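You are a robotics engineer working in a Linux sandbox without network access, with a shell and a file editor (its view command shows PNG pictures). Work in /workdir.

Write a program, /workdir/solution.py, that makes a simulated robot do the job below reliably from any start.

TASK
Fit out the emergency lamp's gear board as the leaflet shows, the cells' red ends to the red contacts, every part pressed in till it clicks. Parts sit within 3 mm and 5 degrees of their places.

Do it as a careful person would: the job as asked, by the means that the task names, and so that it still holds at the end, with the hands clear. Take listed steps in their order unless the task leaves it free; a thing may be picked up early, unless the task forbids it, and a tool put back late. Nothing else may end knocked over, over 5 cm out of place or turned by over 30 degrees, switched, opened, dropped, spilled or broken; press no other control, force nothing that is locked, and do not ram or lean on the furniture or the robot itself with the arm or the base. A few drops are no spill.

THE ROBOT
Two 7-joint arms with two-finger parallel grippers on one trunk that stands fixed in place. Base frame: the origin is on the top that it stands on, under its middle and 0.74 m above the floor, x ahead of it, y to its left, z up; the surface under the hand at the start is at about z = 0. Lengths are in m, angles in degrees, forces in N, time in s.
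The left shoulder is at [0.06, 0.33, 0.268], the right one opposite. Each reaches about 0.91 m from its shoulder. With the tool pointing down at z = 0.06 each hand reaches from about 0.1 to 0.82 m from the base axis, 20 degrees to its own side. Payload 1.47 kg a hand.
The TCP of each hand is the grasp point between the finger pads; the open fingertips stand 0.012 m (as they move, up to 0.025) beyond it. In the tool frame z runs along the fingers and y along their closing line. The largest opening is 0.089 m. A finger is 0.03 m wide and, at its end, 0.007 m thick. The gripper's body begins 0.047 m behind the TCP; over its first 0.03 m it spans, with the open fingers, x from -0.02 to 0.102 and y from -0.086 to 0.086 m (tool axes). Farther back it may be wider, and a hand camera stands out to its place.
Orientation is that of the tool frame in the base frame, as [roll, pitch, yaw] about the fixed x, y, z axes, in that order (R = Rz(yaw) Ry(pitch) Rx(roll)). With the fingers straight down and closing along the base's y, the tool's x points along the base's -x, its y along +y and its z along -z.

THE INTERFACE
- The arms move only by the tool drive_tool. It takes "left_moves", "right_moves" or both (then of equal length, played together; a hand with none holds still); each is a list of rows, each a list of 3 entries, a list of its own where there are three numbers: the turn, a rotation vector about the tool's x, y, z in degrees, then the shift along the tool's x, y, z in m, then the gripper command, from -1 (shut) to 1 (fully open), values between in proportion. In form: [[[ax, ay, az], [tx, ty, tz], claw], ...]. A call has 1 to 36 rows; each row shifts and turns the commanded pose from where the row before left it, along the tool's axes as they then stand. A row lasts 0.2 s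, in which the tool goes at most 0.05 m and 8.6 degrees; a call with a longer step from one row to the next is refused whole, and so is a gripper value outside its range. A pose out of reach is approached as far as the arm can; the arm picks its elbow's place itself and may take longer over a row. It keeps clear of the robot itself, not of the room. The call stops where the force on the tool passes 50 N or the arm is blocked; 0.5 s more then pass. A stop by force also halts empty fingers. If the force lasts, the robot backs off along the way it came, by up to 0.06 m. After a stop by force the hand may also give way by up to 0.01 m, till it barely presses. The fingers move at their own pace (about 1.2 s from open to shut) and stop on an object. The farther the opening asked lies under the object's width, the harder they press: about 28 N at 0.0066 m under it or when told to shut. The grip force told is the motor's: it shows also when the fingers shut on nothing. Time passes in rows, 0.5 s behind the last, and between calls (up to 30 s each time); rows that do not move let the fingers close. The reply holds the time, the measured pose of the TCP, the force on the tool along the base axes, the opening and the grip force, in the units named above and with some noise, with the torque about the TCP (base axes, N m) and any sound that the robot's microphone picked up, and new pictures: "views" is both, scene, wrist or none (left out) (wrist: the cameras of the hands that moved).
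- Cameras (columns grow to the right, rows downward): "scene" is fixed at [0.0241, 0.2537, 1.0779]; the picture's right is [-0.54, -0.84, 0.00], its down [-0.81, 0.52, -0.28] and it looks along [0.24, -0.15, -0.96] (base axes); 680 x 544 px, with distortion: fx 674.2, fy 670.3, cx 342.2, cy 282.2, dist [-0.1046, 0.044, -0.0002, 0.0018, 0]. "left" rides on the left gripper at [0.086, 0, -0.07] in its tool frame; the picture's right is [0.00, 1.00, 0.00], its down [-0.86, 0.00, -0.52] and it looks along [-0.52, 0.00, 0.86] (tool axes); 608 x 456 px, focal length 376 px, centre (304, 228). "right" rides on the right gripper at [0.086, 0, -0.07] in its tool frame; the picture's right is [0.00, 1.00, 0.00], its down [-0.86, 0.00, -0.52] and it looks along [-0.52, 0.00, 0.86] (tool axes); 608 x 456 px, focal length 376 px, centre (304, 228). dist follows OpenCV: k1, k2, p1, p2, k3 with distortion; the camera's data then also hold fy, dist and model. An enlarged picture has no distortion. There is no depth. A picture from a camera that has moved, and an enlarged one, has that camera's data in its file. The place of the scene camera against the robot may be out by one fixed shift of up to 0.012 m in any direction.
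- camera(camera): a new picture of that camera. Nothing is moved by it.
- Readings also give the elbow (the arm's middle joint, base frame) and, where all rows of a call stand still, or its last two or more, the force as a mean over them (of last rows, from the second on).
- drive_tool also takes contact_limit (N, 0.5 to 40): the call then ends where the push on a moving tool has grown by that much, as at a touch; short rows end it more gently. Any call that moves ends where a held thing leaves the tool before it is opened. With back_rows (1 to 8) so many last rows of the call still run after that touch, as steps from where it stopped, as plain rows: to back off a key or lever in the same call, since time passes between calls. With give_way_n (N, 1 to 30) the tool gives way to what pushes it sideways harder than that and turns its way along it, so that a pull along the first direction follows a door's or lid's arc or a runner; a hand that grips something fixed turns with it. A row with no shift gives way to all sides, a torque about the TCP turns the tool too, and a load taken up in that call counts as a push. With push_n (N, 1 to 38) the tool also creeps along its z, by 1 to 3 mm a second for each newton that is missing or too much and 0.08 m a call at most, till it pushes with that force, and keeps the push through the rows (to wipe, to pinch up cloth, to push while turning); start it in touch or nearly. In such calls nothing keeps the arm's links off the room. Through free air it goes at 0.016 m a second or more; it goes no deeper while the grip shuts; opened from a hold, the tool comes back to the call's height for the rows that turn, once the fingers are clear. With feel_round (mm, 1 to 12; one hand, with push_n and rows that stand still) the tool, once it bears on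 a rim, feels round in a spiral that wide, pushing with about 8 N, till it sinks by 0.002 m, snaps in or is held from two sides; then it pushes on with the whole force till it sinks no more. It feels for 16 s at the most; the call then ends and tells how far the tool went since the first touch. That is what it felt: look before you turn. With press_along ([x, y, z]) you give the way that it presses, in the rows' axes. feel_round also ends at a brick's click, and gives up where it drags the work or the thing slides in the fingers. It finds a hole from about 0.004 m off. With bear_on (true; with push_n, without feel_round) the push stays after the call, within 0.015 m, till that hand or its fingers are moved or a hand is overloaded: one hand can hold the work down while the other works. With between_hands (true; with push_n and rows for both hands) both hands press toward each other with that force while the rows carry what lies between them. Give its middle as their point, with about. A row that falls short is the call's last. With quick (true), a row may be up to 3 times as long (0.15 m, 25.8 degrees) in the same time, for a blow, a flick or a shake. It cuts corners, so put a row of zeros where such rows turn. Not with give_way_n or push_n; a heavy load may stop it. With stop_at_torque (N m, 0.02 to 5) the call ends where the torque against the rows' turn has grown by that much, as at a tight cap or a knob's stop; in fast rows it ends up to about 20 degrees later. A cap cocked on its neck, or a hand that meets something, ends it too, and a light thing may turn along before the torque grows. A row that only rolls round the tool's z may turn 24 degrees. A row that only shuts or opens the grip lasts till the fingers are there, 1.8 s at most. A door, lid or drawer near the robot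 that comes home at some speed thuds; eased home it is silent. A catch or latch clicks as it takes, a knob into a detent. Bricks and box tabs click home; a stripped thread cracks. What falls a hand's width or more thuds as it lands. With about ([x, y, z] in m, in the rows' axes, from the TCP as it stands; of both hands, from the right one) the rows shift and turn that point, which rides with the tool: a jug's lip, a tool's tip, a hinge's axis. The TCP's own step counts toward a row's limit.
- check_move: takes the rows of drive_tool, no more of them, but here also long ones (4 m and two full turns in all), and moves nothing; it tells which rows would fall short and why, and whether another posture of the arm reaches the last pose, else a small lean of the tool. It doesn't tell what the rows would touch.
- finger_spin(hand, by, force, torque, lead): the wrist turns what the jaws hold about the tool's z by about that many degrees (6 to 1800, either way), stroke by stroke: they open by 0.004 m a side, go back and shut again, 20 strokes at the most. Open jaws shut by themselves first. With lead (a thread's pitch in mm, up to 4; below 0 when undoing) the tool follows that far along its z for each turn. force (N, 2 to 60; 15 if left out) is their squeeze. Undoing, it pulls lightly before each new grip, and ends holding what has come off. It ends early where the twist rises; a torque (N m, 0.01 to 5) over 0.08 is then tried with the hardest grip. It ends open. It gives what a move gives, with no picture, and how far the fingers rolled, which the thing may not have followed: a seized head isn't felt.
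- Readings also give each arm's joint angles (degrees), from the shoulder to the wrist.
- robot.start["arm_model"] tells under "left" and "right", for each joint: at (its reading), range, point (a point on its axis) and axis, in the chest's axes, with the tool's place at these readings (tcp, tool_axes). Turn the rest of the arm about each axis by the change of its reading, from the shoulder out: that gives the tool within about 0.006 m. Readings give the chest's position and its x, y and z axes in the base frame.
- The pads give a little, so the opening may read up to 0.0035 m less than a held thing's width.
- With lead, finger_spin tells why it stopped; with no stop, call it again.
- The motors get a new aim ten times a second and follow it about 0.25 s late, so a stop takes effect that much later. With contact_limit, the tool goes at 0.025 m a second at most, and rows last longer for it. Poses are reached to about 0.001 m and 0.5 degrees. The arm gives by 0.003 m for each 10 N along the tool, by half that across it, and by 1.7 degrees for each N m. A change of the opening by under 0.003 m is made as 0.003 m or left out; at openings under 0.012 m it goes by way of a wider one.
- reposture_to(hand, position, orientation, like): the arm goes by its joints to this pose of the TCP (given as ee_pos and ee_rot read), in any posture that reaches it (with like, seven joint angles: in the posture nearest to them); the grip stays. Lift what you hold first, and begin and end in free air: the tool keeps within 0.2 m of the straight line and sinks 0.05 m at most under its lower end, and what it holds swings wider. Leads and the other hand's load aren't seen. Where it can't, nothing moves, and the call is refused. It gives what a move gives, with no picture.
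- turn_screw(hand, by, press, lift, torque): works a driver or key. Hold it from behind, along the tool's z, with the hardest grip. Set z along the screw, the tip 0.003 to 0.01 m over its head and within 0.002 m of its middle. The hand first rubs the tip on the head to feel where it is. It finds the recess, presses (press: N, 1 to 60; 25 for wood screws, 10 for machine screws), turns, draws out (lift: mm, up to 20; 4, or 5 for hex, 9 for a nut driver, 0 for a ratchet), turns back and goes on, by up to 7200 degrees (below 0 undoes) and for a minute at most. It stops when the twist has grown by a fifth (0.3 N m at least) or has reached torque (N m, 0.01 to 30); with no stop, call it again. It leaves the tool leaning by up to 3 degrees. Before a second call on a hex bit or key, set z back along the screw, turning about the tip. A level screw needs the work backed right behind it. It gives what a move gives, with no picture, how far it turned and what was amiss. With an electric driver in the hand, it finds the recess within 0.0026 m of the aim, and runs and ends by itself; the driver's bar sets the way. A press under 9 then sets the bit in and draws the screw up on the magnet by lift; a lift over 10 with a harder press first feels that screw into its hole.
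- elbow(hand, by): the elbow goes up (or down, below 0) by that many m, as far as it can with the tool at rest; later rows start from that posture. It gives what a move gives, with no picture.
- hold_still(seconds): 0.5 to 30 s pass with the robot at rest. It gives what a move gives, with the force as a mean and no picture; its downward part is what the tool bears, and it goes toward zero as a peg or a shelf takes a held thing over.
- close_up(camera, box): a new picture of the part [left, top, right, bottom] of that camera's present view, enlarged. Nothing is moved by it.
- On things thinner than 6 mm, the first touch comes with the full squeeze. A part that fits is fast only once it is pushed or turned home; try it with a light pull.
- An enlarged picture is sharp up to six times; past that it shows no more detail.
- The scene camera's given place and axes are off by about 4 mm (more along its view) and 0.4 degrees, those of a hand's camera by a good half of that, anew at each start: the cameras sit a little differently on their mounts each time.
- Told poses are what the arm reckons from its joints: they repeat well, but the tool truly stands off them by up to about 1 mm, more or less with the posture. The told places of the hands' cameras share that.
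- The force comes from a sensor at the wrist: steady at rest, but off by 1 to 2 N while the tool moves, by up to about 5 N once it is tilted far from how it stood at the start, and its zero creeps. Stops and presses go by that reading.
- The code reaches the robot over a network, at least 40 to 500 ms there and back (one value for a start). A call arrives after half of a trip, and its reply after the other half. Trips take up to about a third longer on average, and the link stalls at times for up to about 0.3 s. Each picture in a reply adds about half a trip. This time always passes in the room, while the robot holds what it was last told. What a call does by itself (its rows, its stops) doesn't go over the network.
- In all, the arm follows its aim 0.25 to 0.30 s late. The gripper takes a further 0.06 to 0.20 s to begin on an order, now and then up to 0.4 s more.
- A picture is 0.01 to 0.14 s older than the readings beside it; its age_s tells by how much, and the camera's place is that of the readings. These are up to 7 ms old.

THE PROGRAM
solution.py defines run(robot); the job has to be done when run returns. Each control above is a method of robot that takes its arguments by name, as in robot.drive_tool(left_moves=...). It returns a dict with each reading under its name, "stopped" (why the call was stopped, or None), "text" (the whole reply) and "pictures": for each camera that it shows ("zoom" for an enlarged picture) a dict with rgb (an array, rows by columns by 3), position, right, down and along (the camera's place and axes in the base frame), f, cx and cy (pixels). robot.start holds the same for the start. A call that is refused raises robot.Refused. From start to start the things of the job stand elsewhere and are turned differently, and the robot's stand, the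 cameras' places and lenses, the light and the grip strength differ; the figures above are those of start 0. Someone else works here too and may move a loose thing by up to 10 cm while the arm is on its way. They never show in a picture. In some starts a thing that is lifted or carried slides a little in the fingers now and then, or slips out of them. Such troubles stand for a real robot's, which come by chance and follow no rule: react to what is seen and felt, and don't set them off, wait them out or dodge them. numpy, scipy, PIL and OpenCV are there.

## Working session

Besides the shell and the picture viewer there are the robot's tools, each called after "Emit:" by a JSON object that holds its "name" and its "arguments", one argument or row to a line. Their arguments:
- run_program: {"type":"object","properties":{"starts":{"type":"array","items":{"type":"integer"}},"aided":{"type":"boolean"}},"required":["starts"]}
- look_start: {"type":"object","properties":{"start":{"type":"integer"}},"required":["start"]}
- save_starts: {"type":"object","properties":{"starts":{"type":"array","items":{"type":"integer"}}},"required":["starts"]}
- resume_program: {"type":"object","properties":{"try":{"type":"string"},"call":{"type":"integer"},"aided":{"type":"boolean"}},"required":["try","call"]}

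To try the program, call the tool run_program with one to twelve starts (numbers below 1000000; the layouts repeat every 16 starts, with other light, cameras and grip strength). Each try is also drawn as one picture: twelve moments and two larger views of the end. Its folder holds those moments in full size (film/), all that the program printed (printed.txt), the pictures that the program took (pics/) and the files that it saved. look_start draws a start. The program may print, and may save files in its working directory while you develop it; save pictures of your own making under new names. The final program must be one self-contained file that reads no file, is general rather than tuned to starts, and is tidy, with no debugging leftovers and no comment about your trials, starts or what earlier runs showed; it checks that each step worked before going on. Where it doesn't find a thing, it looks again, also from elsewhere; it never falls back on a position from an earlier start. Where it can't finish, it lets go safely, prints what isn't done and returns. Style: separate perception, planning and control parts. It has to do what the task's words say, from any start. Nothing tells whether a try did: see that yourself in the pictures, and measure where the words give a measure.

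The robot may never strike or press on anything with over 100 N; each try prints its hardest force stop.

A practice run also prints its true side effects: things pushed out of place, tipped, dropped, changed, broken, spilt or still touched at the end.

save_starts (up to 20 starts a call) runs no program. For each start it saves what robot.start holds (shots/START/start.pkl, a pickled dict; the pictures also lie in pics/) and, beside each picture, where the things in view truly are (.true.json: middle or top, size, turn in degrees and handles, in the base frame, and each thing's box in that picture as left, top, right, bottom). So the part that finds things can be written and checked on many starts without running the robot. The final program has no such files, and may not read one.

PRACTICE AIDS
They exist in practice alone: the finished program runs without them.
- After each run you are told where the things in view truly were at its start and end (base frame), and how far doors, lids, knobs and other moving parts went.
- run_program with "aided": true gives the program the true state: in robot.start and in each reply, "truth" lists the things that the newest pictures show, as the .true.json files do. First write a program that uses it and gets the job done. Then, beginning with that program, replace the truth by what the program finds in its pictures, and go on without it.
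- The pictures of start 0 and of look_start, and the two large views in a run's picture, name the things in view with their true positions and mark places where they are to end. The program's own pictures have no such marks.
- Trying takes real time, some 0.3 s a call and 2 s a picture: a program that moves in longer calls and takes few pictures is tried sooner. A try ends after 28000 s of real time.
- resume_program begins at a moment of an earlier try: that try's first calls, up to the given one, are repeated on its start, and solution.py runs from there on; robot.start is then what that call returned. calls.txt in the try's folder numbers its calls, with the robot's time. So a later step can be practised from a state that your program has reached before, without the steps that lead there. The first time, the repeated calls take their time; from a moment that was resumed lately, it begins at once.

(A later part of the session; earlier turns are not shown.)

```bash
cd /workdir && cat src/45_planner.py
```

```text
FULL_OPENING, SHUT = 0.0888, 0.0
RELEASE_GAP = 5 * MM
CARRY_HEIGHT = 0.068   # of the lowest point of the hand and its load
TRANSIT_FLOOR = 0.050  # nothing on the bench is higher
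OPEN_FINGERS = finger_balls(FULL_OPENING)
LEANS = np.arange(-30, 61, 15) * DEG
SIDLING_LEANS = np.array([-38, -30, 30, 38, 45, 52, 60]) * DEG


class Setback(Exception):
    """A step went wrong in a way that another try may put right."""


class NoWay(Setback):
    """No route was found, or the arm would not take it."""


@dataclass(eq=False)
class Grasp:
    thing: Thing
    hold: np.ndarray  # the tool's pose in the part's frame
    width: float
    lean: float
    cost: float

    def __post_init__(self):
        self.pose = self.thing.pose @ self.hold


@dataclass(eq=False)
class Transfer:
    """How an arm takes a part to a goal, with the postures from which it goes down at either end."""
    arm: "Arm"
    grasp: Grasp
    entry: np.ndarray  # where the hand comes down before it slides to the grasp
    opening: float
    goal: np.ndarray
    over_part: np.ndarray
    over_goal: np.ndarray
    cost: float
    to_seat: bool = False


@dataclass(frozen=True)
class Approach:
    """How the hand gets to a grasp."""
    gaps: tuple = (14 * MM, 8 * MM)  # by how much its fingers may be opened beyond the part's width
    jostling: bool = False           # it may brush other loose parts
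    sidling: bool = False            # it leans away from an arm's foot and slides in from that side
    tight: bool = False              # it takes a wedged part by whatever corner stands out


APPROACHES = (Approach(), Approach(jostling=True), Approach((8 * MM,), sidling=True),
              Approach((FULL_OPENING,), sidling=True), Approach((8 * MM, 4 * MM), jostling=True, tight=True))


@lru_cache(maxsize=64)
def finger_points(opening):
    """Points all over the fingers, without their links."""
    solids = finger_solids(opening)
    return np.vstack([np.r_[solid.corners, solid.edges(4 * MM)[:, 0], solid.spots(6 * MM)[:, 0]]
                      for solid in solids[:3] + solids[4:7]])


@lru_cache(maxsize=None)
def bearing_points(kind, axis):
    """The points of a part on which pads that close along this axis can bear."""
    body = kind.shape.solids[0].corners
    on_line = kind.round_about not in (None, axis)
    return np.array(list(itertools.product(*(
        [0.0] if k == axis or on_line and k != kind.round_about
        else np.arange(body[:, k].min() + 1 * MM, body[:, k].max(), (1 if on_line else 2) * MM) for k in range(3)))))


def grip_heights(thing, up, tight):
    """Heights of the fingertips over the part's lowest side, the best first."""
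    kind = thing.kind
    lowest = kind.grip_height if up[2] > 0 or kind.round_about == 0 else 2.5 * MM
    if kind.round_about == 0:
        return [lowest, lowest + 2 * MM][:1 + thing.is_perched]
    if tight:
        return list(np.arange(lowest, abs(kind.shape.size @ up) - 3.5 * MM, 2 * MM))
    return [lowest, lowest + 5 * MM, lowest + 10 * MM] if up[2] < 1 or thing.is_perched else [lowest]


def grasps_of(thing, leans=LEANS, offsets=np.linspace(-1, 1, 9), spin_step=30 * DEG, tight=False):
    """The ways to pinch a part from above, with the fingertips clear of what it stands on."""
    kind, size = thing.kind, thing.kind.shape.size
    roll = inverse(thing.pose) @ levelled(thing)
    upward = (thing.pose @ roll)[2, :3]
    top = np.abs(upward).argmax()
    up = np.eye(3)[top] * np.sign(upward[top])
    heights = grip_heights(thing, up, tight)
    spins = turn("z", np.arange(0, 89 * DEG, spin_step)) if kind.round_about == top else [roll]
    for axis in (k for k in range(3) if k != top and size[k] < 0.07):
        points, tip = bearing_points(kind, axis), tip_reach(size[axis])
        farthest = max(0.35 * size[3 - top - axis], 13 * MM)
        closings, awkward = np.outer((1, -1), np.eye(3)[axis]), axis != 1 and kind.round_about != top
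        for closing, lean, offset, height in itertools.product(closings, leans, offsets, heights):
            ahead = np.cross(up, closing)
            low_corner = max(FINGER_WIDTH / 2 * abs(np.sin(lean)) - kind.let_go_at / 2, 0)
            tips = ahead * offset * farthest + up * (height + low_corner - size[top] / 2)
            plumb = make_pose(Rotation.from_matrix(np.transpose([ahead, closing, -up])), tips)
            hold = plumb @ turn("y", lean) @ shift(z=-tip)
            x, _, z = apply(inverse(hold), points).T
            borne = ((np.abs(x) < FINGER_WIDTH / 2) & (z < tip - 1.5 * MM)).sum()
            if borne >= (4 if tight or kind.round_about == top else 8):
                cost = abs(lean) / (15 * DEG) + 1.2 * abs(offset) + 12 / min(borne, 24)
                cost += 2 * awkward + heights.index(height)
                yield from (Grasp(thing, spin @ hold, size[axis], lean, cost) for spin in spins)


def load_balls(load):
    """Balls round a part that is given in the tool frame."""
    size = load.kind.shape.size
    radius = norm(np.sort(size)[:2]) / 2
    end = np.eye(3)[size.argmax()] * max(size.max() / 2 - 0.6 * radius, 0)
    return capsule_balls(apply(load.pose, end), apply(load.pose, -end), radius)


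def hand_balls(opening, load=None):
    return np.vstack([finger_balls(opening), load_balls(load)]) if load else finger_balls(opening)


def at_carry_height(tool, opening, load=None):
    points = np.vstack([finger_points(opening)] + ([apply(load.pose, load.kind.shape.corners)] if load else []))
    return raised(tool, CARRY_HEIGHT - apply(tool, points)[:, 2].min())


def entry_for(tool, sidling):
    """Where a hand comes down before it slides to its grasp between the pads' planes."""
    way = tool[:3, 2] * [-1, -1, 0] if sidling else [0, 0, 1] - tool[2, 1] * tool[:3, 1]
    return shift(*unit(way) * 25 * MM) @ tool


def looking_at(target, distance, heading, lean):
    """The tool pose from which the camera has the target a little above the middle of its picture."""
    tool = hand_pose((0, 0, 0), heading, lean)
    return shift(*(target - apply(tool @ CAMERA_MOUNT, unit([0, -0.1, 1]) * distance))) @ tool


SEARCH_VIEWS = np.array([looking_at(np.array([x, y, 0]), 0.33, heading, 20 * DEG)
                         for x in np.arange(0.1, 0.55, 0.1) for y in np.arange(-0.5, 0.65, 0.1)
                         for heading in circle(8)])


def discomfort(joints):
    """How far postures are from those that the arm keeps to by itself."""
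    bent = np.abs(joints) / DEG
    return bent[:, 2] / 200 + bent[:, 4] / 60 + np.maximum(bent[:, 6] - 135, 0) / 30


def joint_travel(first, second):
    return norm((first - second) * [1, 1, 0.7, 1, 0.5, 0.5, 0.3])


class Planner:
    """Chooses grasps, postures, viewpoints and routes that keep clear of the room and of the robot."""

    def __init__(self, bench, arms, scene_camera):
        self.bench, self.arms = bench, arms
        self.fixed_balls = np.vstack([TRUNK_BALLS, np.r_[scene_camera, 0.09]])
        self.collars = [FOOT_COLLAR.moved(shift(*arm.chain.shoulder[:2])) for arm in arms]
        self.random = np.random.default_rng(0)
        self.failed_grasps, self.view_uses = [], np.zeros(len(SEARCH_VIEWS))
        self.parked = {}
        for arm in arms:
            outward = np.sign(arm.chain.shoulder[1])
            joints = arm.chain.postures(hand_pose(arm.chain.shoulder + [0.22, 0.04 * outward, 0.26], 0.0))
            self.parked[arm] = joints[discomfort(joints).argmin()]

    def other(self, arm):
        return self.arms[1 - self.arms.index(arm)]

    def robot_balls(self, looking):
        """All of the robot that can get in the way of this arm's camera."""
        rows = [TRUNK_BALLS]
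        for arm in self.arms:
            centres, radii, links = arm.chain.balls(arm.joints, finger_balls(arm.width))
            rows.append(np.c_[centres, radii][(links < 6) | (arm is not looking)])
        return np.vstack(rows)

    def room(self, arm, joints, extra, hand_floor=TRANSIT_FLOOR, other_joints=None):
        """For each posture, the room to spare at the bench, the walls, the leaflet, the trunk, the other arm,
        the arm itself, and the postures that it has refused.
        """
        centres, radii, links = arm.chain.balls(joints, extra)
        moving, other = links > 1, self.other(arm)
        other_balls = other.chain.balls(self.parked[other] if other_joints is None else other_joints, OPEN_FINGERS)

        def gap(chosen, distances):
            return (distances.reshape(len(joints), -1) - radii[chosen]).min(1)

        def gap_to_balls(chosen, other_centres, other_radii):
            return gap(chosen, (cdist(centres[:, chosen].reshape(-1, 3), other_centres) - other_radii).min(1))

        first, second = np.nonzero(links[:, None] - links > np.where(links[:, None] == 7, 1, 2))
        apart = norm(centres[:, first] - centres[:, second]) - radii[second] - np.where(links[first] == 7, 0.022, 0.005)
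        from_refused = joint_travel(joints[:, None], np.reshape(arm.refused, (-1, 7))).min(1, initial=np.pi)
        return np.c_[gap(moving, centres[:, moving, 2] - np.where(links[moving] < 7, TRANSIT_FLOOR, hand_floor)),
                     gap(moving, (self.bench.walls - centres[:, moving, :2]).min(-1)) - 0.03,
                     gap(moving, self.bench.leaflet.distance(centres[:, moving])) - 0.012,
                     gap_to_balls(moving, self.fixed_balls[:, :3], self.fixed_balls[:, 3]) - 0.005,
                     gap_to_balls(moving, *other_balls[:2]) - 0.022,
                     gap(first, apart),
                     0.1 * (from_refused - 12 * DEG)]

    def posture(self, arm, tool, extra, down_to=None, spare=0.0):
        """The best posture for a pose, with so much room to spare, and its cost; or None.

        The arm must be free to go down from there to another pose.
        """
        lowest, floor = (tool, TRANSIT_FLOOR) if down_to is None else (down_to, -1.0)
        found = arm.chain.postures(lowest)
        found = found[discomfort(found).argsort()[:48:2]]
        rounds = [(found[:1], 0), (found[1:], 0)]
        if arm.is_near(tool):
            present, reached = arm.chain.followed(arm.joints[None], lowest)
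            rounds.insert(0, (present[reached], -1.5))
        best = None, np.inf
        for lower, bonus in rounds:
            if len(lower) and discomfort(lower).min() + bonus < best[1] - 0.05:
                upper, reached = arm.chain.followed(lower, tool)
                high, low = self.room(arm, upper, extra), self.room(arm, lower, extra, hand_floor=floor)
                room = np.minimum(high, low)[:, 1:].min(1)
                cost = discomfort(lower) + bonus + np.maximum(0.025 - room, 0) * 60 + np.maximum(0.005 - room, 0) * 400
                cost[~reached | (room < spare) | (low[:, 0] < 0)] = np.inf
                best = min(best, (upper[cost.argmin()], cost.min()), key=lambda choice: choice[1])
        return best if np.isfinite(best[1]) else None

    def hand_fits(self, tool, opening, ignored=(), foot_gap=6.5 * MM, gap=1.2 * MM):
        """Whether the hand at this pose keeps off the table, the things on it and the arms' feet."""
        tips, body = apply(tool, finger_points(opening)), apply(tool, HAND_BALLS[:, :3])
        if tips[:, 2].min() < 1 * MM or (body[:, 2] - HAND_BALLS[:, 3]).min() < 14 * MM:
            return False
        if min(collar.distance(tips).min() for collar in self.collars) < foot_gap:
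            return False
        low = body[:, 2] - HAND_BALLS[:, 3] < TRANSIT_FLOOR
        return self.bench.is_clear(tips, gap, ignored) and all(
            self.bench.is_clear(centre[None], radius, ignored) for centre, radius in zip(body[low], HAND_BALLS[low, 3]))

    def work_posture(self, arm, tool, opening, load=None, sidling=False):
        """The posture at carry height from which the arm goes down to this pose, and its cost, or None."""
        over = at_carry_height(entry_for(tool, sidling), opening, load)
        return self.posture(arm, over, hand_balls(opening, load), down_to=tool, spare=-6 * MM * sidling)

    def posture_over(self, arm, tool):
        """The posture from which the arm can lower its load to this pose and let go of it there."""
        posture = self.work_posture(arm, tool, arm.width + RELEASE_GAP, arm.load)
        if not posture:
            raise Setback("it can't be brought there as it is held")
        return posture[0]

    def resting_place(self, arm):
        """A pose on bare table for the part that the arm holds and the posture over it; failing that, straight down."""
        held, options = arm.held, []
        pose = make_pose(squaring(levelled(held)) * rotation_of(held.pose), (0, 0, 0))
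        pose = raised(pose, -apply(pose, held.kind.shape.corners)[:, 2].min())
        for spot, heading in itertools.product(self.bench.free_spots(held.kind.shape.radius + 25 * MM), circle(8)):
            goal = shift(*spot) @ turn("z", heading) @ pose
            posture = self.work_posture(arm, goal @ inverse(arm.load.pose), arm.width, arm.load)
            if posture:
                options.append((posture[1] + joint_travel(arm.joints, posture[0]), goal, posture[0]))
        below = raised(held.pose, -apply(held.pose, held.kind.shape.corners)[:, 2].min())
        return min(options, key=lambda option: option[0], default=(0, below, arm.joints))[1:]

    def press_posture(self, arm, top):
        """An arm, a pose that has its shut fingertips on this point, and the posture over it; the nearest first."""
        options = [(2 * (presser is not arm) + abs(lean) / 8 + abs(spin) / 90, presser, lean * DEG, spin * DEG)
                   for presser in self.arms for lean in (0, 15, -15, 30) for spin in range(-150, 181, 30)]
        best, choice = np.inf, None
        for cost, presser, lean, spin in sorted(options, key=lambda option: option[0]):
            from_low_corner = shift(np.sign(lean) * FINGER_WIDTH / 2, 0, -tip_reach(SHUT))
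            tool = hand_pose(top, heading_of(arm.aim) + spin, lean) @ from_low_corner
            pushing = shift(*presser.chain.downward(tool, 14 * MM)) @ tool
            posture = (cost + 1 < best and self.hand_fits(raised(tool, 1 * MM), SHUT)
                       and self.posture(presser, at_carry_height(tool, SHUT), hand_balls(SHUT), down_to=pushing))
            if posture and cost + posture[1] < best:
                best, choice = cost + posture[1], (presser, tool, posture[0])
        if choice is None:
            raise Setback("no hand gets at its top")
        return choice

    def views_round(self, arm, target, distance):
        """Postures that look at a target from three sides, in the order in which the wrist passes them."""
        found = [self.posture(arm, looking_at(target, distance, heading, 10 * DEG), OPEN_FINGERS, spare=8 * MM)
                 for heading in circle(18)]
        way = -np.sign(arm.joints[6] or 1)
        postures = sorted((posture[0] for posture in found if posture), key=lambda joints: way * joints[6])
        return [postures[k * len(postures) // 6] for k in (1, 3, 5)] if len(postures) >= 3 else postures

    def search_view(self, interest):
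        """The arm and the posture from which a camera sees most of what is of interest, or None."""
        x, y, depth = np.moveaxis(apply(inverse(SEARCH_VIEWS @ CAMERA_MOUNT), SEARCH_GRID), -1, 0)
        seen = (depth < SHARP_RANGE) & (np.abs(x) < 0.75 * depth) & (y > -0.55 * depth) & (y < 0.12 * depth)
        gains = seen @ interest / (1 + self.view_uses)
        choices = []
        for index in np.argsort(-gains):
            for arm in self.arms:
                posture = self.posture(arm, SEARCH_VIEWS[index], OPEN_FINGERS, spare=8 * MM)
                if posture:
                    effort = posture[1] + joint_travel(arm.joints, posture[0]) + 2 * self.other(arm).at_work
                    choices.append((gains[index] / (8 + effort), index, arm, posture[0]))
            if len(choices) >= 10:
                break
        if not choices:
            return None
        _, index, arm, joints = max(choices, key=lambda choice: choice[0])
        self.view_uses[index] += 1
        return arm, joints

    def route(self, arm, goal):
        """Postures that lead the arm to the goal, nowhere with less room than at either end or than is ample."""
        start, extra = arm.joints, hand_balls(arm.width, arm.load)

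        def room(joints):
            return self.room(arm, joints, extra, other_joints=self.other(arm).joints)

        def free(first, second):
            count = 2 + int(joint_travel(first, second) / (2 * DEG))
            return (room(np.linspace(first, second, count)) > least).all()

        least = np.minimum(room(np.array([start, goal])).min(0) - 3 * MM, [0.0, 0.01, 0.02, 0.02, 0.02, 0.015, 0.0])
        if free(start, goal):
            return [goal]
        count = 300
        shares = self.random.uniform(-0.3, 1.3, (count, 2)).clip(0, 1)[:, [0, 0, 0, 0, 0, 0, 1]]
        detours = self.random.normal(size=(count, 7)) * self.random.uniform(3, 35, (count, 1)) * DEG
        detours[:, 5] = detours[:, 5] / 3 - detours[:, 1] - detours[:, 3]
        nodes = (start + shares * (goal - start) + detours).clip(*(arm.chain.limits + [8 * DEG, -8 * DEG]).T)
        nodes = np.vstack([start, goal, nodes[(room(nodes) > least + 5 * MM).all(1)][:90]])
        lengths, checked = joint_travel(nodes[:, None], nodes) + 0.15, set()
        while True:
            before = dijkstra(lengths, indices=1, return_predecessors=True)[1]
            if before[0] < 0:
                raise NoWay(f"no free way for the {arm.side} arm")
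            path = [0]
            while path[-1] != 1:
                path.append(before[path[-1]])
            for first, second in zip(path, path[1:]):
                if (first, second) not in checked and not free(nodes[first], nodes[second]):
                    lengths[first, second] = lengths[second, first] = 0
                    break
                checked.add((first, second))
            else:
                return list(nodes[path[1:]])


class TransferSearch:
    """Looks for the best way to bring a part to its seat, straight or by way of a new grasp."""

    def __init__(self, planner, seat):
        self.planner, self.bench, self.kind = planner, planner.bench, seat.kind
        self.seat_poses = raised(self.bench.board.pose @ seat.pose, seat.kind.let_go_at) @ seat.kind.alike
        self.known = {}

    def best(self, things, may_detour):
        """The best transfer of any of these parts, or None. The later approaches are last resorts."""
        for approach in APPROACHES:
            grasps = self._grasps(things, approach)
            direct = self._cheapest(self._to_seat(grasps), approach)
            if direct and (direct.cost < 6 or not may_detour):
                return replace(direct, to_seat=True)
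            grasps = [grasp for grasp in grasps if self._once(self._opening, grasp.pose, grasp, approach)]
            detour = self._cheapest(self._to_table(grasps), approach) if grasps else None
            if direct or detour:
                return detour if not direct or detour and detour.cost < direct.cost else replace(direct, to_seat=True)
        return None

    def _grasps(self, things, approach):
        """The grasps of these parts, dearer where the part is in doubt or the grasp has failed before."""
        sampling = dict(leans=SIDLING_LEANS, spin_step=10 * DEG) if approach.sidling else {}
        if approach.tight:
            sampling = dict(offsets=np.linspace(-1.8, 1.8, 19), spin_step=15 * DEG, tight=True)
        grasps = [grasp for thing in things for grasp in grasps_of(thing, **sampling)]
        for grasp in grasps:
            failures = sum(np.all(np.less(gap_between(grasp.pose, pose), (5 * MM, 10 * DEG)))
                           for pose in self.planner.failed_grasps)
            grasp.cost += 2 * (1 - grasp.thing.trust) + 3 * failures
        return grasps

    def _to_seat(self, grasps):
        return [(grasp.cost, grasp, self.seat_poses) for grasp in grasps if tilt_of(levelled(grasp.thing)) < 35 * DEG]

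    def _onward_cost(self, pose):
        """What it would cost to bring the part to its seat from this pose on the table."""
        grasps = [grasp for grasp in grasps_of(Thing(self.kind, pose), [0.0], [0, 1]) if grasp.cost < 2]
        onward = self._cheapest(self._to_seat(grasps), Approach(jostling=True))
        return min(onward.cost, 5) if onward else 5

    def _to_table(self, grasps):
        """Ways to set a part down on bare table, turned toward upright; it may topple the last few degrees."""
        kind, options = self.kind, []
        spots = self.bench.free_spots(kind.shape.radius + 25 * MM)
        places = [shift(*spot) @ turn("z", heading) for spot in spots for heading in circle(12)]
        is_round = kind.round_about == 2
        onward = [0 if is_round else self._onward_cost(raised(place, kind.shape.size[2] / 2)) for place in places]
        nearly_quarter = (60 if is_round else 78) * DEG
        for grasp, swing in itertools.product(grasps, (0, np.pi / 2, -np.pi / 2, nearly_quarter, -nearly_quarter)):
            if not LEANS[0] - 4 * DEG < grasp.lean + swing < LEANS[-1] + 4 * DEG:
                continue
            resting = hand_pose((0, 0, 0), 0.0, grasp.lean + np.sign(swing) * np.pi / 2) @ inverse(grasp.hold)
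            tool = hand_pose((0, 0, 0), 0.0, grasp.lean + swing)
            part, quarters_left = tool @ inverse(grasp.hold), round(tilt_of(resting) / (np.pi / 2))
            bottom = apply(part, kind.shape.corners)[:, 2].min()
            lowest = min(bottom, apply(tool, finger_points(grasp.width))[:, 2].min() - 2 * MM)
            cost = grasp.cost + (bottom - lowest) / (2 * MM) + (0 < abs(swing) < np.pi / 2) + 12 * quarters_left
            part = shift(-part[0, 3], -part[1, 3], -lowest) @ part
            part = part if quarters_left else turn("z", -heading_of(resting)) @ part
            options += [(cost + later, grasp, [place @ part]) for place, later in zip(places, onward)]
        return options

    def _once(self, function, tool, *arguments):
        key = (function, tool.round(4).tobytes(), *arguments)
            self.known[key] = function(tool, *arguments)

    def _opening(self, tool, grasp, approach):
        ignored = self.bench.loose + [grasp.thing] if approach.jostling else [grasp.thing]
        gap = (0.3 if approach.tight else 1.2) * MM
        if not self.planner.hand_fits(tool, grasp.width, ignored, 0.5 * MM, gap):
            return None
        poses = (tool, entry_for(tool, approach.sidling))[:1 + approach.sidling]
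        return next((opening for opening in np.minimum(grasp.width + np.array(approach.gaps), FULL_OPENING)
                     if all(self.planner.hand_fits(pose, opening, ignored, gap=gap) for pose in poses)), None)

    def _posture(self, tool, arm, opening, sidling=False):
        return self.planner.work_posture(arm, tool, opening, sidling=sidling)

    def _cheapest(self, options, approach):
        """Among the cheapest workable options of (cost, grasp, goals), the one that suits an arm best."""
        best, limit = None, np.inf
        for cost, grasp, goals in sorted(options, key=lambda option: option[0]):
            if cost > limit:
                break
            opening = self._once(self._opening, grasp.pose, grasp, approach)
            for arm in self.planner.arms if opening else ():
                over_part = self._once(self._posture, grasp.pose, arm, opening, approach.sidling)
                for goal in goals if over_part else ():
                    tool, release = goal @ grasp.hold, grasp.width + RELEASE_GAP
                    over_goal = self._once(self._posture, tool, arm, release)
                    if over_goal and self._once(self.planner.hand_fits, tool, release, (grasp.thing,)):
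                        way = joint_travel(arm.joints, over_part[0]) + joint_travel(over_part[0], over_goal[0])
                        total = cost + over_part[1] + over_goal[1] + 0.3 * way + (opening < grasp.width + 10 * MM)
                        limit = min(limit, max(cost + 0.2, total - 2))
                        if best is None or total < best.cost:
                            best = Transfer(arm, grasp, entry_for(grasp.pose, approach.sidling), opening, goal,
                                            over_part[0], over_goal[0], total)
        return best
```

```bash
cd /workdir && cat src/50_control.py
```

```text
# =============================================================================
# Control: moving an arm, feeling, and taking pictures
# =============================================================================

MOST_ROWS = 32


class Dropped(Setback):
    """A part has left the fingers."""

    def __init__(self, thing):
        super().__init__("it slipped out of the fingers")
        self.thing = thing


class Arm:
    """One arm with its gripper and camera. Its aim is the commanded pose, its pose the measured one."""

    def __init__(self, robot, side):
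        self.robot, self.side, self.chain = robot, side, Chain(side, robot.start)
        self.mount, self.calibrated, self.balance = CAMERA_MOUNT, False, WhiteBalance()
        self.opening = FULL_OPENING
        self.load = None      # the part that it holds, in the tool frame
        self.at_work = True   # away from its parking place
        self.way_out = None   # the pose from which it has slid to a grasp
        self.refused = []     # postures that it would not go to
        self.clicks = 0
        self._read(robot.start)
        self.aim = self.pose

    @property
    def held(self):
        return replace(self.load, pose=self.pose @ self.load.pose)

    def is_near(self, tool):
        """Whether the hand is so nearly over or under this pose that it can go straight there."""
        return norm((place_of(tool) - place_of(self.pose))[:2]) < 30 * MM and gap_between(tool, self.pose)[1] < 20 * DEG

    def height_over(self, tool):
        return self.pose[2, 3] - tool[2, 3]

    def is_in(self, joints):
        return np.abs(joints - self.joints).max() < 25 * DEG

    def _read(self, reply):
        def reading(name):
            return np.array(reply[f"{self.side}_{name}"])

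        self.pose = make_pose(Rotation.from_euler("xyz", reading("ee_rot"), degrees=True), reading("ee_pos"))
        self.joints, self.force = reading("joint angles") * DEG, reading("contact_force")
        self.width = float(reading("gripper_width"))
        self.clicks += "snap" in str(reply.get("heard"))

    def _command(self, control, **arguments):
        try:
            reply = control(**arguments)
        except self.robot.Refused as refusal:
            self.refused.append(np.radians(arguments.get("like", np.degrees(self.joints))))
            raise NoWay(f"the {self.side} arm refused a move") from refusal
        self._read(reply)
        note("stopped", reply["stopped"][:150], self.width) if reply["stopped"] and "row's line" not in reply["stopped"] else None
        note("heard", reply["heard"]) if reply.get("heard") and reply["heard"] != "snap" else None
        shortfall = gap_between(self.pose, self.aim)[0] * ("out of reach" in reply["text"])
        if reply["stopped"] or shortfall:
            self.aim = self.pose
        if self.load and self.width < 4 * MM:
            lost, self.load = self.held, None
            raise Dropped(lost)
        if shortfall > 3 * MM:
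            note("short", reply["text"].split("time_s")[0][:250])
            self.refused.append(self.joints)
            raise Setback(f"the {self.side} arm fell short")
        return reply

    def _drive(self, poses, **options):
        claw = float(np.clip(2 * self.opening / FULL_OPENING - 1, -1, 1))
        steps = [pose_step(inverse(first) @ second) for first, second in zip([self.aim, *poses], poses)]
        self.aim = poses[-1]
        rows = [[(step[3:] / DEG).tolist(), step[:3].tolist(), claw] for step in steps]
        return self._command(self.robot.drive_tool, **{f"{self.side}_moves": rows}, **options)

    def _halted(self):
        """Raises the setback for a move that ended early; by then the fingers may be shutting on nothing."""
        self._drive([self.aim] * 3)
        raise Setback(f"the {self.side} arm was stopped on its way")

    def travel(self, route):
        """Goes through the postures in hops so short that the arm keeps to the planned way."""
        for start, end in zip([self.joints, *route], route):
            hops = int(np.ceil(max(np.abs((end - start) / DEG / ([45] * 6 + [120])).max(), 1)))
            for joints in np.linspace(start, end, hops + 1)[1:]:
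                target = self.chain.tool(joints)
                angles = rotation_of(target).as_euler("xyz", degrees=True)
                if self._command(self.robot.reposture_to, hand=self.side, position=place_of(target).tolist(),
                                 orientation=angles.tolist(), like=(joints / DEG).tolist())["stopped"]:
                    self._halted()
                self.aim = target

    def move(self, target, stride=20 * MM, contact=None):
        """Goes straight toward a pose, till it is there or meets a push of so many newtons."""
        start = self.aim
        line = pose_step(inverse(start) @ target)
        count = int(np.ceil(max(norm(line[:3]) / stride, norm(line[3:]) / (5 * DEG), 1)))
        poses = [start @ step_pose(line * (k + 1) / count) for k in range(count)]
        options = {"contact_limit": contact} if contact else {}
        for first in range(0, count, MOST_ROWS):
            stopped = self._drive(poses[first:first + MOST_ROWS], **options)["stopped"]
            if stopped and "row's line" in stopped:
                share = place_of(inverse(start) @ self.pose) @ line[:3] / max(line[:3] @ line[:3], 1e-12)
                self.aim = start @ step_pose(line * np.clip(share, 0, 1))
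                return
            if stopped:
                self._halted()

    def slide_to(self, entry, tool):
        """Comes down at the entry and slides on from there to the tool's pose, feeling its way."""
        for target, stride, way_out in ((entry, 10 * MM, None), (tool, 5 * MM, entry)):
            self.way_out = way_out
            self.move(target, stride, contact=5)
            if gap_between(self.pose, target)[0] > 3 * MM:
                raise Setback("the fingers didn't get down to it")

    def rise(self, above=0.0):
        """Goes back the way that it came, and straight up to carry height or so much above it."""
        way_out, self.way_out = self.way_out, None
        if way_out is not None:
            self.move(way_out)
        target = raised(at_carry_height(self.aim, self.width, self.load), above)
        if target[2, 3] > self.aim[2, 3] + 1 * MM:
            self.move(target)

    def set_opening(self, opening):
        if opening != self.opening:
            self.opening = opening
            self._drive([self.aim])

    def let_go(self):
        thing, self.load = self.held, None
        self.set_opening(self.width + RELEASE_GAP)
        return thing

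    def tip_over(self):
        """With the fingers round a slender part that stands on its edge, strokes up across it so that it falls flat."""
        gap = 12 * MM
        self.set_opening(self.width + 2 * gap)
        beside = raised(at_carry_height(self.aim, self.width), 7 * MM - CARRY_HEIGHT) @ shift(y=gap)
        self.move(beside)
        self.move(raised(beside, 14 * MM) @ shift(y=22 * MM), stride=5 * MM)

    def press(self, most_force, most_travel):
        """From a touch, pushes down step by step till a click, the force or the travel ends it."""
        self._drive([self.aim] * 2)
        clicks, top, rest_force = self.clicks, self.pose[2, 3], self.force
        push = np.zeros(3)
        while self.clicks == clicks and push[2] < most_force and top - self.pose[2, 3] < most_travel:
            step = self.chain.downward(self.aim, 3 * MM) * [push[2] > 2, push[2] > 2, 1] + push * [1, 1, 0] / 5000
            if self._drive([shift(*step) @ self.aim] * 3)["stopped"] or self.pose[2, 3] - self.aim[2, 3] > 35 * MM:
                break
            push = self.force - rest_force
        note("press", round(1000 * (top - self.pose[2, 3]), 1), push.round(1), self.clicks - clicks)
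        self.relax()

    def wiggle(self, radius):
        """From a touch, circles once under a light push, so that the held part slips off an edge."""
        pushing, angles = shift(*self.chain.downward(self.aim, 2.5 * MM)) @ self.aim, np.arange(11) * np.pi / 4
        self._drive([*shift(radius * np.cos(angles), radius * np.sin(angles)) @ pushing, pushing])
        self.relax()

    def relax(self):
        """Takes the push off by aiming where the tool is."""
        self.move(shift(*(place_of(self.pose) - place_of(self.aim))) @ self.aim)

    def _view(self, picture):
        if self.pose[2, 3] > 0.1:
            self.balance.take_in(picture["rgb"])
        view = View(picture, place_of(self.pose), self.mount, self.balance.gains)
        margin = int((1 if self.calibrated else 3) * MM * view.focal / 0.11)
        view.free &= ~view.outline(finger_solids(self.width), view.tool, margin)
        return view

    def first_view(self):
        return self._view(self.robot.start["pictures"][self.side])

    def look(self):
        picture = self._drive([self.aim], views="wrist")["pictures"][self.side]
        return self._view(picture)

    def look_closely(self, points):
        """An enlarged view of the part of the picture that has these points in it."""
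        whole = self.robot.start["pictures"][self.side]
        size = np.array(whole["rgb"].shape[1::-1])
        local = apply(inverse(self.pose @ self.mount), points)
        pixels = [whole["cx"], whole["cy"]] + whole["f"] * local[:, :2] / np.maximum(local[:, 2:], 0.02)
        half = size / 2 * np.clip(((np.ptp(pixels, axis=0) + 50) / size).max(), 0.25, 1)
        middle = np.clip((pixels.min(0) + pixels.max(0)) / 2, half, size - half)
        box = np.r_[middle - half, middle + half].astype(int).tolist()
        return self._view(self.robot.close_up(camera=self.side, box=box)["pictures"]["zoom"])
```

```bash
cd /workdir && cat src/10_geometry.py src/20_product.py
```

```text
"""Fits out the emergency lamp's gear board with two arms and their hand cameras.

The file has these parts: geometry helpers, the product as the leaflet shows it,
perception, planning, control, and the job that ties them together.
Lengths are in metres and angles in radians; a pose is a 4 x 4 matrix.
"""
import itertools
from dataclasses import dataclass, field, replace
from functools import lru_cache

import cv2
import numpy as np
from scipy import ndimage
from scipy.linalg import block_diag
from scipy.optimize import least_squares
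from scipy.sparse.csgraph import dijkstra
from scipy.spatial import ConvexHull
from scipy.spatial.distance import cdist
from scipy.spatial.transform import Rotation

# =============================================================================
# Geometry
# =============================================================================

MM = 0.001
DEG = np.pi / 180


def shift(x=0.0, y=0.0, z=0.0):
    """A translation; the arguments may be arrays."""
    offset = np.stack(np.broadcast_arrays(x, y, z), -1)
    pose = np.tile(np.eye(4), offset.shape[:-1] + (1, 1))
    pose[..., :3, 3] = offset
    return pose


def turn(axis, angle):
    """A rotation about the axis "x", "y" or "z"; the angle may be an array."""
    i, j = {"x": (1, 2), "y": (2, 0), "z": (0, 1)}[axis]
    pose = np.tile(np.eye(4), np.shape(angle) + (1, 1))
    pose[..., i, i] = pose[..., j, j] = np.cos(angle)
    pose[..., j, i] = np.sin(angle)
    pose[..., i, j] = -np.sin(angle)
    return pose


def make_pose(rotation, position):
    pose = shift(*position)
    pose[:3, :3] = rotation.as_matrix()
    return pose


def step_pose(step):
    """The pose for six numbers: a shift and a rotation vector."""
    return make_pose(Rotation.from_rotvec(step[3:]), step[:3])


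def pose_step(pose):
    return np.r_[pose[:3, 3], rotation_of(pose).as_rotvec()]


def inverse(pose):
    return np.linalg.inv(pose)


def apply(pose, points):
    """Points moved by one pose, or by each of many."""
    points = np.asarray(points, float)
    if points.ndim == 1:
        return pose[..., :3, :3] @ points + pose[..., :3, 3]
    return points @ np.swapaxes(pose[..., :3, :3], -1, -2) + pose[..., None, :3, 3]


def place_of(pose):
    return pose[..., :3, 3]


def rotation_of(pose):
    return Rotation.from_matrix(pose[..., :3, :3])


def heading_of(pose):
    return np.arctan2(pose[1, 0], pose[0, 0])


def tilt_of(pose):
    return np.arccos(np.clip(pose[2, 2], -1, 1))


def squaring(pose):
    """The least rotation that makes one of the pose's axes plumb."""
    axis = np.abs(pose[2, :3]).argmax()
    return Rotation.align_vectors([0, 0, 1], pose[:3, axis] * np.sign(pose[2, axis]))[0]


def squared(pose):
    return make_pose(squaring(pose) * rotation_of(pose), place_of(pose))


def gap_between(first, second):
    """Distance and angle between two poses."""
    step = pose_step(inverse(first) @ second)
    return norm(step[:3]), norm(step[3:])


def raised(pose, height):
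    return shift(z=height) @ pose


def norm(vectors):
    return np.linalg.norm(vectors, axis=-1)


def unit(vectors):
    vectors = np.asarray(vectors, float)
    return vectors / (norm(vectors)[..., None] + 1e-12)


def wrap(angle):
    return (angle + np.pi) % (2 * np.pi) - np.pi


def circle(count):
    """So many angles, spread evenly round a full turn."""
    return np.arange(count) * 2 * np.pi / count


class Solid:
    """A convex piece in one colour; a print is a piece with next to no thickness."""

    def __init__(self, corners, colour=None):
        self.corners, self.colour = np.asarray(corners, float), colour
        self.hull = ConvexHull(self.corners)
        self.planes = np.unique(self.hull.equations.round(6), axis=0)
        self.thickness, self.breadth, _ = np.sort(np.ptp(self.corners, axis=0))
        self.is_print = self.thickness < 0.2 * MM
        self.print_normal = np.eye(3)[np.ptp(self.corners, axis=0).argmin()] * self.is_print

    def moved(self, pose):
        return Solid(apply(pose, self.corners), self.colour)

    def distance(self, points):
        """Signed distance of points from the piece, taken a little short near its corners."""
        return (points @ self.planes[:, :3].T + self.planes[:, 3]).max(-1)

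    def entry(self, eye, points, inset=0.0):
        """Where rays from the eye enter the piece, as a share of the way to each point; infinite if they miss."""
        slope = (points - eye) @ self.planes[:, :3].T + 1e-12
        crossing = -(self.planes[:, :3] @ eye + self.planes[:, 3] + inset) / slope
        enters, leaves = np.where(slope < 0, crossing, 0).max(-1), np.where(slope > 0, crossing, np.inf).min(-1)
        return np.where(enters < leaves, enters, np.inf)

    def edges(self, spacing):
        """Along all edges, rows of point, direction and the two faces' normals, each as long as its face is wide."""
        rows = []
        for face, neighbours in enumerate(self.hull.neighbors):
            for k, other in enumerate(neighbours):
                normals = self.hull.equations[[face, other], :3]
                if face < other and normals[0] @ normals[1] < 0.9999:
                    start, end = self.corners[np.delete(self.hull.simplices[face], k)]
                    on_face = np.abs(normals @ (self.corners - start).T) < 1e-7
                    widths = (on_face * norm(np.cross(self.corners - start, unit(end - start)))).max(1)
                    count = int(round(norm(end - start) / spacing + 0.3))
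                    rows += [[start + (end - start) * (i + 0.5) / count, unit(end - start), *normals * widths[:, None]]
                             for i in range(count)]
        return np.reshape(rows, (-1, 4, 3))

    def spots(self, spacing):
        """Rows of point and normal, spread evenly over the faces."""
        faces = self.corners[self.hull.simplices]
        area = np.cumsum(norm(np.cross(faces[:, 1] - faces[:, 0], faces[:, 2] - faces[:, 0])) / 2)
        chosen = np.searchsorted(area, np.arange(0.5, area[-1] / spacing ** 2) * spacing ** 2)
        shares = np.random.default_rng(0).dirichlet([1, 1, 1], len(chosen))
        return np.stack([np.einsum("nk,nki->ni", shares, faces[chosen]), self.hull.equations[chosen, :3]], 1)


def block(x, y, length, width, bottom, top, colour=None, bevel=0.0):
    """A box, with its measures in millimetres."""
    half = np.array([length, width, top - bottom]) / 2 - bevel * (1 - np.eye(3))
    corners = (np.array(list(itertools.product((-1, 1), repeat=3)))[:, None] * half).reshape(-1, 3)
    return Solid(np.unique(corners + [x, y, (top + bottom) / 2], axis=0) * MM, colour)


def turned(x, y, profile, colour=None, facets=24):
    """An upright round piece with a profile of (height, diameter) pairs, in millimetres."""
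    corners = [[x + d / 2 * np.cos(a), y + d / 2 * np.sin(a), z] for z, d in profile for a in circle(facets)]
    return Solid(np.array(corners) * MM, colour)


def capsule_balls(start, end, radius):
    """Rows of centre and radius that cover a capsule."""
    count = 1 + int(np.ceil(norm(np.subtract(end, start)) / radius))
    return np.c_[np.linspace(start, end, count), np.full(count, radius)]


# =============================================================================
# The product: the parts, the board, and the leaflet's steps
# =============================================================================

COLOURS = {
    "purple": (135, 80, 180), "red": (205, 45, 40), "orange": (230, 120, 40), "yellow": (225, 180, 35),
    "blue": (40, 85, 175), "mint": (95, 190, 110), "green": (35, 100, 50),
    "white": (200, 198, 185), "grey": (160, 160, 152), "black": (40, 40, 42),
}
# How far a drop in brightness, besides a change of tint, tells that a piece of this colour ends.
DARKENING = {"white": 0.06, "grey": 0.4, "black": -0.15}
TRAY_COLOUR = "blue"

# Measures of the product, in millimetres.
PRINT, TRAY_FLOOR, BOARD_TOP, POST_TOP = 0.05, 4.0, 11.0, 33.8
CELLS_X, CELL_ROWS, POSTS_Y, BUTTON_X = -75, (31, -31, 0), (-55, 55), 97

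UPRIGHT, ON_SIDE, ON_END, UPSIDE_DOWN = np.eye(4), turn("x", np.pi / 2), turn("y", np.pi / 2), turn("x", np.pi)


class Shape:
    """A rigid thing made of convex pieces, with samples of its edges and its coloured faces."""

    def __init__(self, solids, spacing=1.5 * MM):
        self.solids = solids
        self.bodies = [solid for solid in solids if not solid.is_print]
        self.corners = np.vstack([solid.corners for solid in self.bodies])
        self.size = np.ptp(self.corners, axis=0)
        self.radius = norm(self.corners).max()

        edges = [solid.edges(spacing) for solid in solids]
        self.edges = np.vstack(edges)
        self.edge_outward = unit(unit(self.edges[:, 2:]).sum(1))
        self.edge_owner = np.repeat(np.arange(len(solids)), [len(rows) for rows in edges])
        self.edge_colours = np.array([solid.colour for solid in solids])[self.edge_owner]
        self.edge_breadths = np.array([solid.breadth for solid in solids])[self.edge_owner]
        self.edge_print_normals = np.array([solid.print_normal for solid in solids])[self.edge_owner]
        self.edge_shades = unit([COLOURS[colour] for colour in self.edge_colours])
        self.edge_darkenings = np.array([DARKENING.get(colour, 0.0) for colour in self.edge_colours])

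        # Fine print shows its colour only from close by.
        spots = [self._open_spots(solid, 2 * spacing) for solid in solids]
        owner = np.repeat(np.arange(len(solids)), [len(rows) for rows in spots])
        bold = np.array([not solid.is_print or solid.breadth > 6 * MM for solid in solids])[owner]
        self.close_spots, self.close_colours = np.vstack(spots), np.array([solid.colour for solid in solids])[owner]
        self.spots, self.spot_colours = self.close_spots[bold], self.close_colours[bold]
        self.spot_area = (2 * spacing) ** 2

    def _open_spots(self, solid, spacing):
        """Spots of a piece that no other piece covers."""
        spots = solid.spots(spacing)
        for other in self.solids:
            if other is not solid:
                spots = spots[other.distance(spots[:, 0] + 1.1 * MM * solid.is_print * spots[:, 1]) > 0.7 * MM]
        return spots

    def distance(self, points):
        return np.min([solid.distance(points) for solid in self.bodies], 0)


@dataclass(eq=False)
class Kind:
    """A sort of part. Its frame lies in its middle, with z up as it sits on the board."""
    name: str
    shape: Shape
    seeds: tuple                     # the colours by which it is first noticed
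    rests: tuple = (UPRIGHT, ON_SIDE, ON_END, UPSIDE_DOWN)  # the ways of lying in which one view can tell it
    alike: np.ndarray = field(default_factory=lambda: turn("z", circle(2)))  # turns that leave it looking the same
    round_about: int = None          # the axis of a round part
    has_top: bool = True             # or else it is the same upside down
    floor: float = 0.0               # the height of what it usually lies on
    grip_height: float = 10 * MM     # of the fingertips over its bottom
    lead_in: float = 6 * MM          # how high over its seat it may first meet the board
    guided_from: float = 2.8 * MM    # from this height down it can only go home
    let_go_at: float = 0.0           # how high over its seat the fingers have to leave it
    is_board: bool = False


def plug_in(name, size, colour, prints, seeds, foot_colour=None, **traits):
    """A body on a narrower plug foot; the prints are given with the top at height zero."""
    length, width, height = size
    body = block(0, 0, length, width, 6 - height / 2, height / 2, colour, bevel=0.55)
    foot = block(0, 0, length - 4, width - 4, -height / 2, 6.5 - height / 2, foot_colour or colour, bevel=0.5)
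    prints = [solid.moved(shift(z=height / 2 * MM)) for solid in prints]
    return Kind(name, Shape([body, foot] + prints), seeds, floor=TRAY_FLOOR * MM, **traits)


def disc(x, z, diameter, colour):
    return turned(x, 0, [(z - PRINT, diameter), (z + PRINT, diameter)], colour, facets=12)


def fuse(name, length, colour):
    ends = [block(side * (length / 2 - 5), 0, 3.1, 4.1, 0, PRINT, "grey") for side in (-1, 1)]
    return plug_in(name, (length, 14, 23), colour, ends + [block(0, 0, length - 13, 1.2, 0, PRINT, "grey")], (colour,))


def terminal_block(name, poles):
    places = (np.arange(poles) - (poles - 1) / 2) * 7.5
    screws = [disc(x, 0, 5.4, "grey") for x in places]
    holes = [block(x, side * 8, 4, 2 * PRINT, -11.4, -6.4, "black") for x in places for side in (-1, 1)]
    return plug_in(f"{name} terminal block", (7.5 * poles + 1.5, 16, 22), "mint", screws + holes, ("mint",))


CELL = Kind("cell",
            Shape([turned(0, 0, [(-32.6, 17), (-32, 18.3), (21, 18.3)], "purple").moved(ON_END),
                   turned(0, 0, [(21, 18.3), (31, 18.3), (31.7, 16.8)], "red").moved(ON_END)]),
            ("purple", "red"), rests=(UPRIGHT,), alike=UPRIGHT[None], round_about=0, has_top=False,
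            grip_height=5.5 * MM, lead_in=14 * MM, guided_from=8.5 * MM, let_go_at=5.5 * MM)
CLAMP_BAR = Kind("clamp bar",
                 Shape([block(0, 0, 128, 16, -4.5, 4.5, "orange")]
                       + [disc(x, z, 7.1, "black") for x in POSTS_Y for z in (-4.5, 4.5)], spacing=2 * MM),
                 ("orange",), rests=(UPRIGHT, ON_SIDE), has_top=False,
                 grip_height=2.5 * MM, lead_in=9.5 * MM, guided_from=5 * MM)
CHARGER = plug_in("charger module", (52, 24, 30), "black",
                  [block(x, 0, 1.8, 18.1, 0, PRINT, "grey") for x in range(-20, 21, 4)], ("grey",), rests=(UPRIGHT,))
RELAY = plug_in("relay", (20, 17, 30), "blue", [block(0, 0, 11.2, 8.2, 0, PRINT, "grey")],
                ("grey", "blue"), foot_colour="black")
MAINS_FUSE, BATTERY_FUSE = fuse("mains fuse", 32, "red"), fuse("battery fuse", 22, "yellow")
BUTTON_CAP = Kind("button cap",
                  Shape([turned(0, 0, [(-7, 16), (5.3, 16), (6.8, 13)], "white"), disc(0, -7, 7, "black")]),
                  ("white",), rests=(UPRIGHT, ON_SIDE, UPSIDE_DOWN), alike=turn("z", circle(12)), round_about=2,
                  grip_height=2.5 * MM, lead_in=8 * MM, guided_from=4.5 * MM)
NARROW_BLOCK = terminal_block("narrow", 2)
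MEDIUM_BLOCK = terminal_block("medium", 3)
WIDE_BLOCK = terminal_block("wide", 4)


@dataclass(eq=False)
class Seat:
    """A part's place in the board's frame, whose x runs from the cells toward the test button."""
    kind: Kind
    x: float
    y: float
    bottom: float = BOARD_TOP
    heading: float = 0.0
    socket: str = None

    @property
    def pose(self):
        height = self.bottom * MM + self.kind.shape.size[2] / 2
        return shift(self.x * MM, self.y * MM, height) @ turn("z", self.heading)


# The leaflet's steps in their order. A cell's red end is its +x end, and so it meets the red contact.
SEATS = [Seat(CELL, CELLS_X, y, bottom=15) for y in CELL_ROWS] + [
    Seat(CLAMP_BAR, CELLS_X, 0, bottom=POST_TOP, heading=np.pi / 2),
    Seat(CHARGER, 12, 43, socket="white"),
    Seat(RELAY, 66, 43, socket="white"),
    Seat(RELAY, 102, 43, socket="white"),
    Seat(MAINS_FUSE, 0, 0, socket="red"),
    Seat(BATTERY_FUSE, 50, 0, socket="yellow"),
    Seat(BUTTON_CAP, BUTTON_X, 0, bottom=17),
    Seat(MEDIUM_BLOCK, 2, -43, socket="white"),
    Seat(WIDE_BLOCK, 51, -43, socket="white"),
    Seat(NARROW_BLOCK, 97, -43, socket="white"),
]


def board_solids():
    """The bare board: plate, circuit board, sockets, cell contacts and clips, posts, and the button."""
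    solids = [block(0, 0, 244, 136, 1.2, 9.4, "white", bevel=1), block(0, 0, 236, 128, 9.4, BOARD_TOP, "green")]
    for seat in SEATS:
        if seat.socket:
            length, width = seat.kind.shape.size[:2] / MM + 3
            solids.append(block(seat.x, seat.y, length, width, BOARD_TOP, 17.1, seat.socket))
    for y in CELL_ROWS:
        solids += [block(CELLS_X + side * 35.4, y, 3.7, 12, BOARD_TOP, 29, colour)
                   for side, colour in ((1, "red"), (-1, "black"))]
        for x in (CELLS_X - 20, CELLS_X + 20):
            solids.append(block(x, y, 5.9, 24.6, BOARD_TOP, 15.2, "black"))
            solids += [block(x, y + side * 10.9, 5.9, 2.8, 15.2, 24.2, "black") for side in (-1, 1)]
    for y in POSTS_Y:
        solids.append(turned(CELLS_X, y, [(BOARD_TOP, 11.2), (POST_TOP, 11.2)], "white", facets=16))
        solids.append(turned(CELLS_X, y, [(POST_TOP, 6.3), (41.7, 6.3), (42.9, 3.9)], "white", facets=12))
    solids.append(block(BUTTON_X, 0, 11.8, 11.8, BOARD_TOP, 16.8, "black"))
    solids.append(turned(BUTTON_X, 0, [(16.8, 6.2), (24, 6.2), (25, 4.2)], "white", facets=12))
    return solids


@lru_cache(maxsize=2)
def board_after(steps):
    """The board with the parts of so many steps on it."""
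    parts = [solid.moved(seat.pose) for seat in SEATS[:steps] for solid in seat.kind.shape.solids]
    return Kind("gear board", Shape(board_solids() + parts, spacing=2.5 * MM), ("yellow",), rests=(UPRIGHT,),
                is_board=True)


# The leaflet leans back on its prop; its frame lies at the middle of its front edge.
LEAFLET_HALF_WIDTH, LEAFLET_SLOPE = 0.21, unit([0.13, 0, 0.265])
LEAFLET = Solid([[x, side * LEAFLET_HALF_WIDTH, z]
                 for x, z in ((0, 0), (0.193, 0), (0.193, 0.265), (0.13, 0.265)) for side in (-1, 1)])
```

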